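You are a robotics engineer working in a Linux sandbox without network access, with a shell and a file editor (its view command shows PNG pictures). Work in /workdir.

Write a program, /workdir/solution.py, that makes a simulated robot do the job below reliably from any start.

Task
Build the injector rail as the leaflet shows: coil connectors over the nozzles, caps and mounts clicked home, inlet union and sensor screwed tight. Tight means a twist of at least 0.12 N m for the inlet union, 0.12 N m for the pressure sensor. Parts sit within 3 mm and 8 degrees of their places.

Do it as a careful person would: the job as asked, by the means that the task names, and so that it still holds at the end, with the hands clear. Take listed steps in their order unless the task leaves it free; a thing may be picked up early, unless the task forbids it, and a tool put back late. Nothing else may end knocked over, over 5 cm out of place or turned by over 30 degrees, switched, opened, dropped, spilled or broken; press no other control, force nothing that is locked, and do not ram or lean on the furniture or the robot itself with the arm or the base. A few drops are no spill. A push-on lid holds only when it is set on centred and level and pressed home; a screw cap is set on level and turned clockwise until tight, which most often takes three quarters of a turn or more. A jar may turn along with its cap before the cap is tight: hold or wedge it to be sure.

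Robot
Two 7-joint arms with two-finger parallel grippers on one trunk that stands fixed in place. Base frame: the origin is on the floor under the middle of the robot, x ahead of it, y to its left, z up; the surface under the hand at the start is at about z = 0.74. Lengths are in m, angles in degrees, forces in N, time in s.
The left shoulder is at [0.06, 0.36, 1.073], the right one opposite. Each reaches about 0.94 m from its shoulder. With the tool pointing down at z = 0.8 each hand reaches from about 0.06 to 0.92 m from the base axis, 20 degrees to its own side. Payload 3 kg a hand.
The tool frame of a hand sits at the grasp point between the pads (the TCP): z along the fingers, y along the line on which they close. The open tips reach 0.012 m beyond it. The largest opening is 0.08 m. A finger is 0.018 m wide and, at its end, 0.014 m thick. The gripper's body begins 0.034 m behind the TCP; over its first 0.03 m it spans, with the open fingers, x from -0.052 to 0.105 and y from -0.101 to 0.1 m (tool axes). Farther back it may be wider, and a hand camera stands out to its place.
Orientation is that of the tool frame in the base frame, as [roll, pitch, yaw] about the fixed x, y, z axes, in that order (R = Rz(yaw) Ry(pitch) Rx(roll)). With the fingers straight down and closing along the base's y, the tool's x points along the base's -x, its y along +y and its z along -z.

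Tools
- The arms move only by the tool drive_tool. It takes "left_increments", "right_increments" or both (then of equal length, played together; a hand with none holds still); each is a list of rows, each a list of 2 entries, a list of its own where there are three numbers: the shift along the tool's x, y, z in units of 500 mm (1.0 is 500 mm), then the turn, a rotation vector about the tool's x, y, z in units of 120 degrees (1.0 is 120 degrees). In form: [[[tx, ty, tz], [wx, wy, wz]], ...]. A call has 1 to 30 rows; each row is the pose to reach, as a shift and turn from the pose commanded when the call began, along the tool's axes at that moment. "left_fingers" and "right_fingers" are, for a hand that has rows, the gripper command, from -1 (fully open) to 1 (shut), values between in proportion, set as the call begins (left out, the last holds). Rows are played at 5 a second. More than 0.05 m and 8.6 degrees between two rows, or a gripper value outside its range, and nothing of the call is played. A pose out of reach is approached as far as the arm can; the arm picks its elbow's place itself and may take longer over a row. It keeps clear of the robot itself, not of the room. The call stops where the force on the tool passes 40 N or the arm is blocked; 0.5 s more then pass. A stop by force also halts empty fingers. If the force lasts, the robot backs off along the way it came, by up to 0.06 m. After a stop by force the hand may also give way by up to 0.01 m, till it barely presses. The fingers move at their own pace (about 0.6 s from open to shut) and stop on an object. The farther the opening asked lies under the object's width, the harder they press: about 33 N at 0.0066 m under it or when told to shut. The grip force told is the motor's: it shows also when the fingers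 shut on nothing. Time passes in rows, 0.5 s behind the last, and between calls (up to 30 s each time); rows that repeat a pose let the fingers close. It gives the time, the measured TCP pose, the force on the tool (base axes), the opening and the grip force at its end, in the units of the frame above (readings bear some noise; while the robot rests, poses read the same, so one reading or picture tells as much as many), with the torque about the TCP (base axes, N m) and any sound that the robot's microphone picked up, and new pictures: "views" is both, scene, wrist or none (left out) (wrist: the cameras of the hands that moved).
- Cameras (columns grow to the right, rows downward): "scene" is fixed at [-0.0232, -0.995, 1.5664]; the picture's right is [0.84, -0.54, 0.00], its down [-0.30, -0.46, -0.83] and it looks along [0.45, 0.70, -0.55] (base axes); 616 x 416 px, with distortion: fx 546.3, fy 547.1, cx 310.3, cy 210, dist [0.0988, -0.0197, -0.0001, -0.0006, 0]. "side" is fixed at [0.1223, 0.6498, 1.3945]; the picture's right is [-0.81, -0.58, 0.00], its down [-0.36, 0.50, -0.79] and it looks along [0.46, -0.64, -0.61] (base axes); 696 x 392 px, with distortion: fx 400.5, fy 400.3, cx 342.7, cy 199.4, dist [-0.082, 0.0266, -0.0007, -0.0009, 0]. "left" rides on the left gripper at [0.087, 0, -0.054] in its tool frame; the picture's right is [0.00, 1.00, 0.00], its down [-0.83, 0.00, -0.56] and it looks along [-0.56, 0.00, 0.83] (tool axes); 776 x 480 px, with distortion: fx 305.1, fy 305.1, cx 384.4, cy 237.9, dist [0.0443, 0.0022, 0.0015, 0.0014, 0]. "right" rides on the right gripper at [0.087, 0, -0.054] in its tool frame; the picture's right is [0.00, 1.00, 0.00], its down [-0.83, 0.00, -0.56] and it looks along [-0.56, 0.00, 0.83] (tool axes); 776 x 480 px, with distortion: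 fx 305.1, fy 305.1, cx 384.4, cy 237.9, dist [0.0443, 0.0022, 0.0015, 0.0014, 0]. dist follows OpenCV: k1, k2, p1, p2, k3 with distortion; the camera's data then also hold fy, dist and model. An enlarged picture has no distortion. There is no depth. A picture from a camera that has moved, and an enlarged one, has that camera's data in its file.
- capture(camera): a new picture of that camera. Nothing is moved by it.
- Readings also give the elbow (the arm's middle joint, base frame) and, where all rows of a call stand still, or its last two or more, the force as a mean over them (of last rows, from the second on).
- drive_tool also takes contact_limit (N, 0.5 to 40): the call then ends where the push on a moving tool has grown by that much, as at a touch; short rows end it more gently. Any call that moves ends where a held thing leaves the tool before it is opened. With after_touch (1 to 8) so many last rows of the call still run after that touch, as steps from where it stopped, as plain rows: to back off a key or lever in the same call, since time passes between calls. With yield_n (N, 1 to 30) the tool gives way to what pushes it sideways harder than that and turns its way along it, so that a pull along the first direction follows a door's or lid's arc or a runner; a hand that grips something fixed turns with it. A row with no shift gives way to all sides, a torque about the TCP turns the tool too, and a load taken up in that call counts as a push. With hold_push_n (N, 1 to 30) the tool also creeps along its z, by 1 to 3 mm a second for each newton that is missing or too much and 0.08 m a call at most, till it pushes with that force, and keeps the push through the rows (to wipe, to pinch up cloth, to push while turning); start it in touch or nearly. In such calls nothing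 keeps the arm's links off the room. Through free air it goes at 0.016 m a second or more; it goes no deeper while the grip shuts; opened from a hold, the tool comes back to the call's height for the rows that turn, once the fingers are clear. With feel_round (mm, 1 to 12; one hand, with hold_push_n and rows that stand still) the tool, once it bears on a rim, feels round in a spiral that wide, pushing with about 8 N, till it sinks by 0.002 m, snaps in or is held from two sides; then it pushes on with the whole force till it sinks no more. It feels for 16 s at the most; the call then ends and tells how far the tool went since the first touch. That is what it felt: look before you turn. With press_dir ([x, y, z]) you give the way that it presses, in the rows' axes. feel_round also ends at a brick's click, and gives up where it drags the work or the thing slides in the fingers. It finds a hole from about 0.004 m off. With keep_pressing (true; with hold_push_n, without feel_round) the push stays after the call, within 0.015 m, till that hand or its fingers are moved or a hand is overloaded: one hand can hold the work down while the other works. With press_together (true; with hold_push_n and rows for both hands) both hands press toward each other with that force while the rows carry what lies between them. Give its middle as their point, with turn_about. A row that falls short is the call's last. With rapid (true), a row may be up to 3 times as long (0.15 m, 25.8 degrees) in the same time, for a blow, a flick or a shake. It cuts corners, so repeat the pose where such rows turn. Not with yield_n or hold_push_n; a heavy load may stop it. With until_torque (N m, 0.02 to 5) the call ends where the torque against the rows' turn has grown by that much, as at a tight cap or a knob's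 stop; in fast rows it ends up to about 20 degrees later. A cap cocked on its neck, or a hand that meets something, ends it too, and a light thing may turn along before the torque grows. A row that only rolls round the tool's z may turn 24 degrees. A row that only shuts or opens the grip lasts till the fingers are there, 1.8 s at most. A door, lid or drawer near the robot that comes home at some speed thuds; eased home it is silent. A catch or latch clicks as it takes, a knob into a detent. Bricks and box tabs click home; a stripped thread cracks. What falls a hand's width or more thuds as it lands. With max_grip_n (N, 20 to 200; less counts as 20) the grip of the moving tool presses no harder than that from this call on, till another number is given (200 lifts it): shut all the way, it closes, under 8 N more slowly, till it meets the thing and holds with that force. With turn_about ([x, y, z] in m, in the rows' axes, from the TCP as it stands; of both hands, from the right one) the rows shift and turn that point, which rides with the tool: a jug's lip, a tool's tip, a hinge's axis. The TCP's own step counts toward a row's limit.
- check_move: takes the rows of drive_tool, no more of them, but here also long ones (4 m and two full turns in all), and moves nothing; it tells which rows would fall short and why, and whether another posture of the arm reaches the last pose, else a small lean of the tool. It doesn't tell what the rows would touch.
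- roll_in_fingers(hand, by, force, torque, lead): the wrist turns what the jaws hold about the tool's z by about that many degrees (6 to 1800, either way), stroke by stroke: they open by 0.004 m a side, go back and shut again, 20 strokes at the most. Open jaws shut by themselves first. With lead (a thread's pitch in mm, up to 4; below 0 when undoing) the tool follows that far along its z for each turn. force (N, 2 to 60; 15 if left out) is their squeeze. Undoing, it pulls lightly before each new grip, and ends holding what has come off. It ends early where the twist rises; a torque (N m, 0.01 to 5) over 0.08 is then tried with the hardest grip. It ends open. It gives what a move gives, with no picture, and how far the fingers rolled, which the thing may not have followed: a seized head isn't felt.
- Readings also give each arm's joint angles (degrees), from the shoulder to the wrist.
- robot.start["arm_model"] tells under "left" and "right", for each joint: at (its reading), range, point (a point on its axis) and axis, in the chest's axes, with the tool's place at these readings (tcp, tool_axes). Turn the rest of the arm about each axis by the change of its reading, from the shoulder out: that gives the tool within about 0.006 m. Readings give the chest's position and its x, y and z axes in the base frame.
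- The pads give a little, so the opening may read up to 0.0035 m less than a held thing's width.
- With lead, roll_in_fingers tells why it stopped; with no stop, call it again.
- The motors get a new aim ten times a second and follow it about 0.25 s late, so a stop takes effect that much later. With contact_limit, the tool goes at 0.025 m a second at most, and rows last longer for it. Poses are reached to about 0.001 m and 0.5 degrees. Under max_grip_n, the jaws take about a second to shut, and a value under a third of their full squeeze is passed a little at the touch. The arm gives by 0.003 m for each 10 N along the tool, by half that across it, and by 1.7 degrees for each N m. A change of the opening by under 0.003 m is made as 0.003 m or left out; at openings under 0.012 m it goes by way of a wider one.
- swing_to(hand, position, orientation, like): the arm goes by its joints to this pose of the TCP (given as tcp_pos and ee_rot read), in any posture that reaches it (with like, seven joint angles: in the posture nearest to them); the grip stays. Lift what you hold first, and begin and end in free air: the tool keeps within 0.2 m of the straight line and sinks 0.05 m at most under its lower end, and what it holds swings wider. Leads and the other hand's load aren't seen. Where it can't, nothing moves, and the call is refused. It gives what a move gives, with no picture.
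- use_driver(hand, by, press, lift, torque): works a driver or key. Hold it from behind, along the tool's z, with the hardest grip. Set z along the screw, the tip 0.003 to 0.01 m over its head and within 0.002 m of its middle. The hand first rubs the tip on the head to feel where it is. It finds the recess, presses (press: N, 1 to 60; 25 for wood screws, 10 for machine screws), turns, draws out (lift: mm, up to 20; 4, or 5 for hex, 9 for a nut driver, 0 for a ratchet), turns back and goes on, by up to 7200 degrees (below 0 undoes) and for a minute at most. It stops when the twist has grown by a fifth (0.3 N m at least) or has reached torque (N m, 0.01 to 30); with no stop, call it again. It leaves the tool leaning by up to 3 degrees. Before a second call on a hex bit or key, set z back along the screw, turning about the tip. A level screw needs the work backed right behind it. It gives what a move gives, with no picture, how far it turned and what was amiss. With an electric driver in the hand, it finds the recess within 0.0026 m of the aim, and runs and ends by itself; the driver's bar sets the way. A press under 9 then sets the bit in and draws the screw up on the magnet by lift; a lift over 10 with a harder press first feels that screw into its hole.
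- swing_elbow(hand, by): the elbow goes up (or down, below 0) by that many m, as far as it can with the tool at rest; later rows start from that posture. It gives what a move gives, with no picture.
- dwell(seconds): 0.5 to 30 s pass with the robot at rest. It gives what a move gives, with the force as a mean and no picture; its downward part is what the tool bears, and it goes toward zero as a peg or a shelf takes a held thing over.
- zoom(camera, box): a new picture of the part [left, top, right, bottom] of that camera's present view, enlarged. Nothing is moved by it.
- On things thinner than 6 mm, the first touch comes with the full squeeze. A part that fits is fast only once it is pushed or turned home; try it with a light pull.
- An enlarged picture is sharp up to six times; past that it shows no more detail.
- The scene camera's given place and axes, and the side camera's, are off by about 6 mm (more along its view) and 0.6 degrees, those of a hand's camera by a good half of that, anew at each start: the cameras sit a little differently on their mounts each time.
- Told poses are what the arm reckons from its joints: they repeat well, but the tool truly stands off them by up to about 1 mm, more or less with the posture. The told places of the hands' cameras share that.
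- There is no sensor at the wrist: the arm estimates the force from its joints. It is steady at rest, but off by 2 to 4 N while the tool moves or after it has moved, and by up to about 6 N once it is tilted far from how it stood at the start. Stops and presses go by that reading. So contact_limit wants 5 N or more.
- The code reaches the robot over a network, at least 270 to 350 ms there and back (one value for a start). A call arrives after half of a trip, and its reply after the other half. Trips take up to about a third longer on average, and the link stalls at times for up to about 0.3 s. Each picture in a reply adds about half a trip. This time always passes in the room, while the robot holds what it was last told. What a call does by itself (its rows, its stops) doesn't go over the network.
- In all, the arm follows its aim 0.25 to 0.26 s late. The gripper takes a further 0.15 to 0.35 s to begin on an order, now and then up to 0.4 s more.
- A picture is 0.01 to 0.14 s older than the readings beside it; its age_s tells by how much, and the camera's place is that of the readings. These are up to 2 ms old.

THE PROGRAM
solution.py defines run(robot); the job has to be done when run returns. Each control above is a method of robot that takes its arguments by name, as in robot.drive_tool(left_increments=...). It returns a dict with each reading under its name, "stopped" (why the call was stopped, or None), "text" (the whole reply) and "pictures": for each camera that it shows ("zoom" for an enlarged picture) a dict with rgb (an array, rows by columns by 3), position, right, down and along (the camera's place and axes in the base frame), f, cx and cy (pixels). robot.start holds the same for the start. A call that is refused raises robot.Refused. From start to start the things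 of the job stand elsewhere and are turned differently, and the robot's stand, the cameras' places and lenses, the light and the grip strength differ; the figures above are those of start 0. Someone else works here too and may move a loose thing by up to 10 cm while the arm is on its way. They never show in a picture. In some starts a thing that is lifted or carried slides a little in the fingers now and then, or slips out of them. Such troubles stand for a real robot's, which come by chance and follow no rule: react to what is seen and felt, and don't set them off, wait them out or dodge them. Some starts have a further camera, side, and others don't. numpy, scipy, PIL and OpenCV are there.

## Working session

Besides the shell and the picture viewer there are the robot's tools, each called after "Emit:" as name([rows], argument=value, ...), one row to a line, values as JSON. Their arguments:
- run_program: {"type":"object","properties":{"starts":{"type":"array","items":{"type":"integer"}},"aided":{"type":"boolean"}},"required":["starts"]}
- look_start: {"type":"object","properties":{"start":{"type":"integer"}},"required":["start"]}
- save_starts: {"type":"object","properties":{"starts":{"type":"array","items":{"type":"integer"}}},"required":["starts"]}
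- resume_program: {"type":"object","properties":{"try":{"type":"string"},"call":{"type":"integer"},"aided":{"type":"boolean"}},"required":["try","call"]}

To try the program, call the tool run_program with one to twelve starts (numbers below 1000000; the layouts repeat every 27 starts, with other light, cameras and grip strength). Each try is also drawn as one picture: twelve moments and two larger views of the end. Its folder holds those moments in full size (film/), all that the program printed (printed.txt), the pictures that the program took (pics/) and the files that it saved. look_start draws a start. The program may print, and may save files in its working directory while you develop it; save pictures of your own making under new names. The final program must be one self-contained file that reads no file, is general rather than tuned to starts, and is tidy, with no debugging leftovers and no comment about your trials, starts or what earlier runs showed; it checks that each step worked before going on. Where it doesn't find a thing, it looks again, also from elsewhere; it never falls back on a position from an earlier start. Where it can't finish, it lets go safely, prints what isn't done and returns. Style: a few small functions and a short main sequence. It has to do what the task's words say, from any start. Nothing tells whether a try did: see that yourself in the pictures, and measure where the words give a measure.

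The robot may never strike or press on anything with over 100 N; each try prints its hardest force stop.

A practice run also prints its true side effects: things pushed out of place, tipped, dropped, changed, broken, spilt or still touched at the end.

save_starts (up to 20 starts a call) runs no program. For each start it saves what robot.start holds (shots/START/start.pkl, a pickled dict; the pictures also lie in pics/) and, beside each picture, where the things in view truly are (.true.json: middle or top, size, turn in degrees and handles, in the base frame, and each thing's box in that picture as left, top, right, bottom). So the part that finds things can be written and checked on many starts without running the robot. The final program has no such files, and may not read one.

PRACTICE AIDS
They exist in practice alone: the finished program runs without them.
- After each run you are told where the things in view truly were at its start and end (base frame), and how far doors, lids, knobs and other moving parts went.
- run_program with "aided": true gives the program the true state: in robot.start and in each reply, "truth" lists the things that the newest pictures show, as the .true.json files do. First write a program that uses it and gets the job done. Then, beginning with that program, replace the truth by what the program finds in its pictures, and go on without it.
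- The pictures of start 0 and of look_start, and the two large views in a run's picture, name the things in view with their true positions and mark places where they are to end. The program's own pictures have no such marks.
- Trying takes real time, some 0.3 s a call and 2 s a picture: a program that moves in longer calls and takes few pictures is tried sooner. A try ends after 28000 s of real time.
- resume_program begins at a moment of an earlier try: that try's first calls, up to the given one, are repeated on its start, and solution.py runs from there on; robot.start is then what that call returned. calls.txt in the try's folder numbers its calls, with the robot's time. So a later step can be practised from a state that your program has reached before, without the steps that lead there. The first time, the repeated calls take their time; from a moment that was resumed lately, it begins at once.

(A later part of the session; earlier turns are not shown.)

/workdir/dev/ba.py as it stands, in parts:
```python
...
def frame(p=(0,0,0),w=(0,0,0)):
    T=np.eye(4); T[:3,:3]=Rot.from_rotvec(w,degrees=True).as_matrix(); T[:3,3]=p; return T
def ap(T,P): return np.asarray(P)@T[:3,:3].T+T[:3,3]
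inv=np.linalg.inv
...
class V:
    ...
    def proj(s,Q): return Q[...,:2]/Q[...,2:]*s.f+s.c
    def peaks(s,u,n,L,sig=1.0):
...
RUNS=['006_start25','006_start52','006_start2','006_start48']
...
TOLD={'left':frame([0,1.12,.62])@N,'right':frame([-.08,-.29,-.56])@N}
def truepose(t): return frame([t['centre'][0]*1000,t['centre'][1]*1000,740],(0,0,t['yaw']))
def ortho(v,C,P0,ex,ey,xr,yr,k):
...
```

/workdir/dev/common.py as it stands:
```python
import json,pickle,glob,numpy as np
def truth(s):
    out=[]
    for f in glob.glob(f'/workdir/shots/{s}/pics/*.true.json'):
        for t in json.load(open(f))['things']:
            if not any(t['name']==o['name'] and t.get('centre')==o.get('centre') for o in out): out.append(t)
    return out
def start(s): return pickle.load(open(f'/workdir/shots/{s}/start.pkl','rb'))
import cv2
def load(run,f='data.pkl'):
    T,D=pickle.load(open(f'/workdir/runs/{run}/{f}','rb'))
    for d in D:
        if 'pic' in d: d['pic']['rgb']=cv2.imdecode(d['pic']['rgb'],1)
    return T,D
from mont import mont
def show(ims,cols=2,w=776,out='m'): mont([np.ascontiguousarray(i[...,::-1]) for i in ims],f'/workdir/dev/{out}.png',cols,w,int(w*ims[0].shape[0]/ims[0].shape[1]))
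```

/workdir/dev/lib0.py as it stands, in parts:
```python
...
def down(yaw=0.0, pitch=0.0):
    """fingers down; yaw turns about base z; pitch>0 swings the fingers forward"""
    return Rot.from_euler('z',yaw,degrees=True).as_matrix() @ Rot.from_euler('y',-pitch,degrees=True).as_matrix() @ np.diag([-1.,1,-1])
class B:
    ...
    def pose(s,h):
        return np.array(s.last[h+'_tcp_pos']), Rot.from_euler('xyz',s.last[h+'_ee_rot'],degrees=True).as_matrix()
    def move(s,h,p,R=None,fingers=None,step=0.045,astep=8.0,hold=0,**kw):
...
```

View /workdir/dev/m.png

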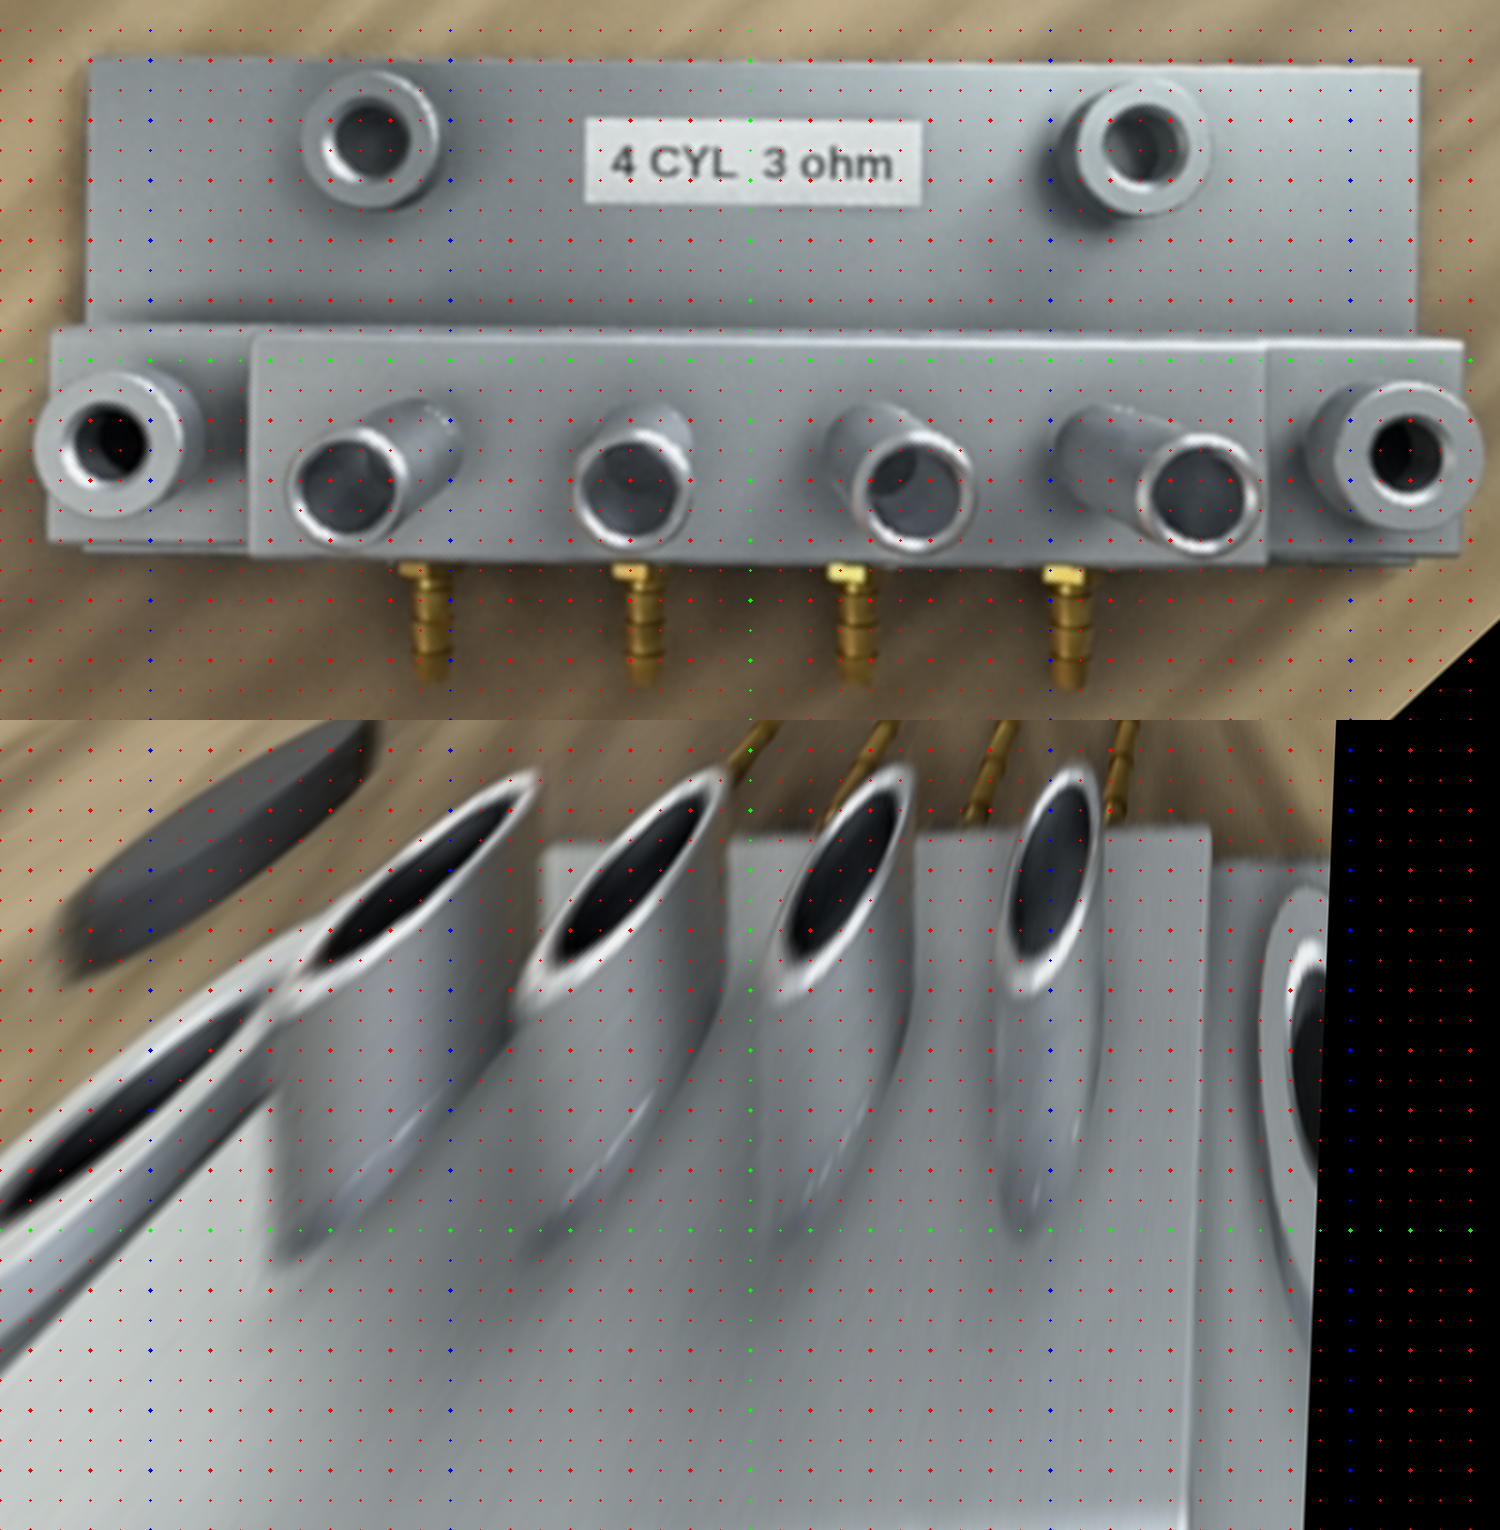

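```bash
cd /workdir/dev; cat > ba_r.py <<'E'
from ba import *
import ba_f
from scipy.spatial import ConvexHull
from scipy.sparse import lil_matrix
def cyl(x,y,r,z0,z1): a=np.arange(16)*np.pi/8; return np.array([(x+r*np.cos(t),y+r*np.sin(t),z) for t in a for z in(z0,z1)])
def box(*b): return np.array([(x,y,z) for x in b[0:2] for y in b[2:4] for z in b[4:6]],float)
def hidden(H,P,eye):
    out=np.zeros(len(P),bool)
    for E in H:
        a=P@E[:,:3].T+E[:,3]+.3; b=E[:,:3]@eye+E[:,3]+.3
        t=a/(a-b+1e-12); lo=np.where(a>b,t,0).max(1).clip(0); hi=np.where(a<b,t,1).min(1); out|=lo<hi
    return out
occ=[ConvexHull(p).equations for p in [cyl(x,-11.5,7.5,20,60) for x in(-51,-17,17,51)]+[cyl(x,-11.5,10.5,20,27) for x in(-94,94)]+[box(-105,105,-26,4,0,21),box(-74,74,-26,4,0,25),box(-110,110,-31,48,0,2)]]
fing=[ConvexHull(np.vstack([box(-10,10,s*39,s*56,-6,13.5),box(-11,11,s*50,s*67,-34,-21)])).equations for s in(-1,1)]
G0=dict(pitch=34,ty=-11.5,tz=62.3,tr=5.55,px=94,pz=30,pr=5.4,poz=31,por=10.5,sx=62,sy=35.5,sz=12,sr=6,soz=13,sor=10.5,bx=112,by1=50.5,by0=-33,bz=3,mx=106,mz=24,mw=16,ux=75,uz=28,uw=16)
K=list(G0)
def model(g):
    g=dict(zip(K,g)); P=[];Dd=[];nm=[]
    def ring(n,x,y,z,r,k=16):
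        a=np.arange(k)*2*np.pi/k; P.append(np.c_[x+r*np.cos(a),y+r*np.sin(a),z+0*a]); Dd.append(np.c_[-np.sin(a),np.cos(a),0*a]); nm.extend([n]*k)
    def rect(n,x,y0,y1,z):
        c=np.array([(-x,y0,z),(x,y0,z),(x,y1,z),(-x,y1,z)]); t=np.linspace(.05,.95,8)[:,None]
        for a,b in zip(c,np.roll(c,-1,0)): P.append(a+(b-a)*t); Dd.append((b-a)/np.linalg.norm(b-a)+0*t); nm.extend([n]*8)
    for k in(-1.5,-.5,.5,1.5): ring('t',k*g['pitch'],g['ty'],g['tz'],g['tr'])
    for s in(-1,1):
        ring('p',s*g['px'],g['ty'],g['pz'],g['pr']); ring('po',s*g['px'],g['ty'],g['poz'],g['por'])
        ring('s',s*g['sx'],g['sy'],g['sz'],g['sr']); ring('so',s*g['sx'],g['sy'],g['soz'],g['sor'])
    rect('b',g['bx'],g['by0'],g['by1'],g['bz']); rect('m',g['mx'],g['ty']-g['mw'],g['ty']+g['mw'],g['mz']); rect('u',g['ux'],g['ty']-g['uw'],g['ty']+g['uw'],g['uz'])
    return np.vstack(P),np.vstack(Dd),np.array(nm)
X,S=pickle.load(open('f.pkl','rb'))
views=[]
for i,run in enumerate(RUNS):
    for d in load(run)[1]:
        if d['tag']=='rail':
            c=2*i+(d['hand']=='left'); v=V(d['pic']); v.tool=v.T@inv(TOLD[d['hand']]); v.cam=c; v.run=i; v.true=truepose(d['thing']); v.M=frame(X[c,:3],X[c,3:6])@N
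            v.Q=inv(v.tool@v.M)@v.true; views.append(v)
def assoc(v,mod,L):
    P,Dd,nm=mod; Q=ap(v.Q,P); u=v.proj(Q); d=v.proj(ap(v.Q,P+.01*Dd))-u; n=d[:,::-1]*[1,-1]/np.linalg.norm(d,axis=1)[:,None]
    vis=~hidden(occ,P,inv(v.Q)[:3,3])&~hidden(fing,ap(v.M,Q),v.M[:3,3])
    s,w=v.peaks(u,n,max(2,L*v.f/170)); v.m=u+n*s[:,None]; v.n=n; v.w=w*vis
def res(v,P,Q): return ((v.proj(ap(Q,P))-v.m)*v.n).sum(1)*v.w
def fitpose(v,mod):
    r=least_squares(lambda x:np.r_[res(v,mod[0],v.Q@frame(x[:3],x[3:])),x*.5],np.zeros(6),loss='cauchy',f_scale=.7,max_nfev=10); v.Q=v.Q@frame(r.x[:3],r.x[3:])
g=np.array([G0[k] for k in K],float)
for it,L in enumerate((2.5,2,1.5,1.2,1,1,.7,.7,.6,.6)):
    mod=model(g); A=np.eye(len(g))*.1; b=np.zeros(len(g)); mods=[model(g+e*1e-3)[0] for e in np.eye(len(g))]; allr=[]
    for v in views:
        assoc(v,mod,L); fitpose(v,mod); r=res(v,mod[0],v.Q); w=1/np.sqrt(1+(r/.7)**2); allr.append(np.where(v.w>.5,r,np.nan))
        Jg=np.array([res(v,P,v.Q)-r for P in mods]).T*1e3*w[:,None]; Jp=np.array([res(v,mod[0],v.Q@frame(e[:3]*1e-3,e[3:]*1e-3))-r for e in np.eye(6)]).T*1e3*w[:,None]
        Jg-=Jp@np.linalg.lstsq(Jp,Jg,rcond=None)[0]; A+=Jg.T@Jg; b-=Jg.T@(r*w)
    for k,val in(('pitch',34),('ty',-11.5),('tz',62.3)): i=K.index(k); A[i,i]+=1e8; b[i]+=1e8*(val-g[i])
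    g+=np.linalg.solve(A,b)*1.3
print({k:round(float(x),2) for k,x in zip(K,g)})
allr=np.array(allr); print({str(n):round(float(np.nanmedian(abs(allr[:,mod[2]==n]))),2) for n in set(mod[2])})
for v in views[:60:3]:
    E=inv(v.true)@v.tool@v.M@v.Q; print(v.cam,v.true[:3,:3]@ap(E,[0,0,40]),Rot.from_matrix(E[:3,:3]).as_rotvec(degrees=True))
# common correction of the finger frame against each told tool frame
def f(p):
    o=[]
    for v in views:
        c=p[6*(v.cam%2):][:6]; q=p[12+4*v.cam:][:4]
        E=inv(frame(q[:3])@v.true@frame(w=(0,0,q[3])))@v.tool@frame(c[:3],c[3:])@v.M@v.Q
        o+=[*(ap(E,[0,0,40])-[0,0,40]),*Rot.from_matrix(E[:3,:3]).as_rotvec(degrees=True)*1.5]
    return np.array(o)
r=least_squares(f,np.zeros(44),loss='soft_l1',f_scale=.3); print(r.x[:12].reshape(2,6)); print(r.x[12:].reshape(8,4)); print(np.median(abs(r.fun.reshape(-1,6)),0))
E
time python3 ba_r.py
```

```text
{'pitch': 34.0, 'ty': -11.5, 'tz': 62.3, 'tr': 5.53, 'px': 95.96, 'pz': 27.01, 'pr': 5.49, 'poz': 27.82, 'por': 10.9, 'sx': 61.91, 'sy': 35.7, 'sz': 11.59, 'sr': 6.06, 'soz': 12.79, 'sor': 10.71, 'bx': 111.44, 'by1': 50.21, 'by0': -33.35, 'bz': 2.97, 'mx': 106.01, 'mz': 24.44, 'mw': 16.45, 'ux': 75.14, 'uz': 26.57, 'uw': 16.63}
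{'s': 0.48, 'b': 0.3, 'm': 0.84, 'po': 0.37, 'u': 0.32, 'p': 0.3, 't': 0.37, 'so': 0.46}
0 [-0.16 -0.67 39.32] [ 0.2  -0.23  0.22]
0 [-0.24 -0.69 39.07] [ 0.08 -0.17  0.17]
0 [-0.07 -0.33 39.44] [ 0.   -0.06  0.22]
0 [-0.49 -0.71 38.97] [ 0.03 -0.1   0.23]
0 [-0.31 -0.23 39.32] [0.12 0.08 0.13]
1 [ 0.63 -0.83 39.71] [ 0.07 -0.27  0.35]
1 [ 0.37 -1.05 39.31] [-0.15 -0.27  0.3 ]
1 [ 0.42 -0.96 39.86] [ 0.06 -0.15  0.39]
1 [ 0.85 -0.65 39.69] [-0.03 -0.25  0.24]
1 [ 0.46 -0.61 40.06] [-0.16  0.08  0.26]
2 [ 0.13 -0.68 39.89] [ 0.02 -0.23  0.08]
2 [ 0.54 -0.98 39.51] [-0.03 -0.09  0.01]
2 [ 0.88 -1.1  40.17] [-0.16 -0.09  0.08]
2 [ 0.57 -0.44 40.05] [-0.18 -0.05  0.07]
2 [ 1.43 -0.59 40.01] [ 0.04 -0.06 -0.05]
3 [ 0.5   0.28 39.52] [ 0.15 -0.23  0.13]
3 [ 0.45  0.5  39.22] [ 0.01 -0.25  0.02]
3 [ 0.23  0.38 39.68] [ 0.26 -0.04  0.08]
3 [ 0.76  0.39 39.38] [-0.   -0.16 -0.01]
3 [ 0.73  0.92 39.75] [-0.06  0.03  0.03]
[[-0.24  0.23  0.39  0.    0.15 -0.23]
 [-0.24  0.13 -0.08 -0.03  0.07  0.03]]
[[-0.34 -0.35 -1.09  0.41]
 [ 0.59 -0.64 -0.23  0.26]
 [ 0.58 -0.61 -0.41  0.26]
 [ 0.55  0.6  -0.38  0.01]
 [-0.15  0.14 -0.42 -0.3 ]
 [-0.18 -0.19 -0.33 -0.49]
 [ 0.11 -0.45 -0.64  0.49]
 [-0.58 -0.69 -0.22  0.26]]
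[0.14 0.14 0.17 0.19 0.11 0.06]
real	0m18.720s
user	0m19.287s
sys	0m0.412s
```

```bash
cd /workdir/dev; python3 - <<'E'
from ba import *
X,S=pickle.load(open('f.pkl','rb'))
print(np.round(ap(frame([-.24,0,.15],[0,.1,0]),S),2).reshape(-1,6).tolist())
T,D=load(RUNS[0])
def cam(d):
    c=int(d['hand']=='left'); v=V(d['pic']); return v,inv(truepose(d['thing']))@v.T@inv(TOLD[d['hand']])@frame([-.24,.2,.3],[0,.1,0])@frame(X[c,:3],X[c,3:6])@N
ims=[];e=np.eye(3)
for name,z in(('rubber mount',10),('inlet union',9),('pressure sensor',11.5),('injector coil',28),('coil cap',16),('plunger',34)):
    L=[cam(d) for d in D if d['tag']==name]
    v,C=min(L,key=lambda q:abs(q[1][1,3])); print(name,C[:3,3],[d['thing'] for d in D if d['tag']==name][0]['yaw'])
    ims.append(ortho(v,C,(0,0,z-.5),e[0],e[1],(-25,25),(-25,25),11))
for name in('injector coil','coil cap','plunger'):
    L=[cam(d) for d in D if d['tag']==name]
    v,C=max(L,key=lambda q:abs(q[1][0,3])); print(name,C[:3,3]); ex=np.cross(e[2],C[:3,3]); ex/=np.linalg.norm(ex)
    ims.append(ortho(v,C,(0,0,-.3),ex,e[2],(-25,25),(-10,40),11) if 'inj' not in name else ortho(v,C,(9*np.sign(C[0,3]),0,0),e[1],e[2],(-25,25),(-10,40),11))
show(ims,3,550)
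E
```

```text
[[6.3, 1.51, 11.73, 6.75, 11.04, 11.64], [8.43, 14.39, 9.36, 8.75, 14.29, -4.81], [8.65, 15.44, -5.18, 10.2, 25.17, -22.01], [-9.28, 8.19, -5.87, -10.42, 16.4, -20.06], [-9.32, -0.21, -4.9, -9.54, 7.36, -4.99], [-9.05, 0.1, -5.26, -9.06, -0.0, 1.68], [8.64, 8.09, -5.57, -8.8, 8.07, -5.6], [-3.27, 12.01, -23.08, -10.79, 11.66, -23.55], [8.62, 9.46, -5.83, 8.54, 9.51, 8.7], [5.34, 0.08, 12.36, 2.27, 0.0, 12.41]]
rubber mount [-112.78   -9.56  146.64] 36.0
inlet union [-59.46   0.11 176.37] 1.0
pressure sensor [112.36 -14.66 147.95] -22.0
injector coil [ 58.99  -6.22 179.62] -176.0
coil cap [111.88  -8.21 143.3 ] 33.0
plunger [-110.81  -25.64  153.34] 138.0
injector coil [-102.94  -46.75  149.49]
coil cap [111.88  -8.21 143.3 ]
plunger [-110.81  -25.64  153.34]
```

View /workdir/dev/m.png

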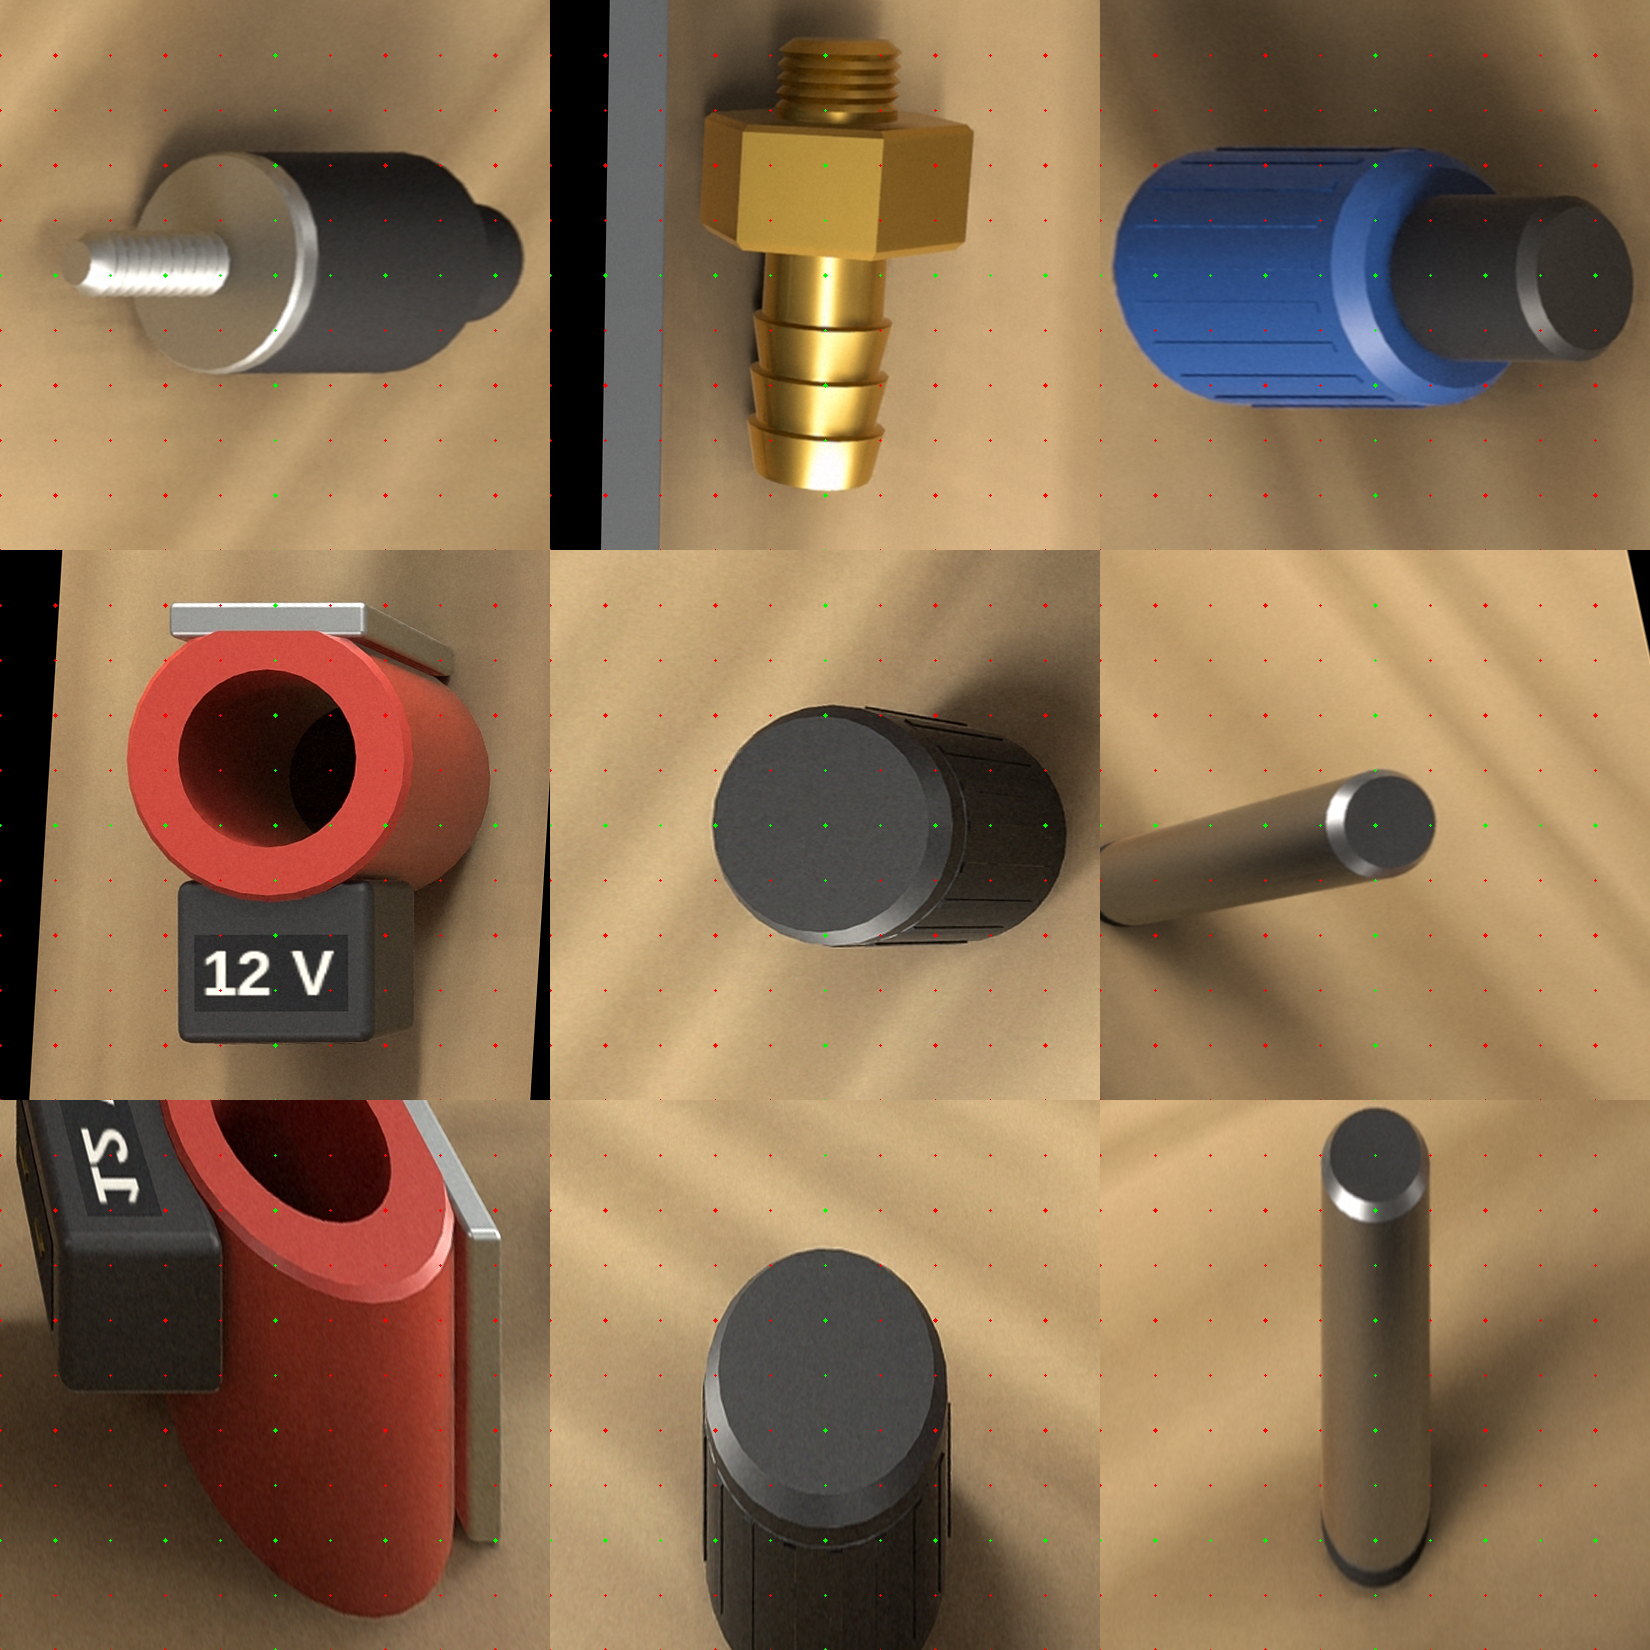

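```bash
cd /workdir
cat dev/lib0.py > solution.py; cat >> solution.py <<'E'
def run(robot):
    b=B(robot); T=list(robot.start['truth']); D=[]
    def shot(tag,h,box,**k):
        o=robot.zoom(camera=h,box=[int(round(x)) for x in box])
        for t in o.get('truth',[]):
            if not any(t['name']==u['name'] and t.get('centre')==u.get('centre') for u in T): T.append(t)
        pic=dict(o['pictures']['zoom']); pic['rgb']=cv2.imencode('.png',pic['rgb'])[1]
        D.append(dict(tag=tag,hand=h,pic=pic,pose=b.pose(h),opening=b.last[h+'_opening'],**k)); return o['pictures']['zoom']
    for h,s in(('right',-1),('left',1)):
        b.move(h,[.39,.42*s,1.0],down(0))
    seen={}
    for h,s in(('right',-1),('left',1)):
        ys=(-.38,-.12) if s<0 else (.46,.16)
        for i,(x,y) in enumerate([(x,ys[0]) for x in(.39,.55,.71)]+[(x,ys[1]) for x in(.71,.55,.39)]):
            b.move(h,[x,y,.98],down(0),hold=3)
            pic=shot('survey',h,[0,0,776,480])
            for j,t in enumerate(list(T)):
                if 'centre' not in t or j in seen: continue
                u,v=proj(pic,t['centre'])[0]
                if 230<u<546 and 35<v<235:
                    k=6 if max(t['size'])<.05 else 2.2; hw=np.array([388,240])/k; c=np.clip([u,v],hw,[776,480]-hw)
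                    shot(t['name'],h,[*(c-hw),*(c+hw)],thing=t); seen[j]=1
        b.move(h,[.4,.2*s,.9],down(0,-30),hold=3)
        shot('finger',h,[20,310,295,480]); shot('finger',h,[474,310,749,480])
        b.move(h,[.39,.42*s,1.0],down(0))
    pickle.dump((T,D),open('data.pkl','wb'))
E
```

```text
(no output)
```

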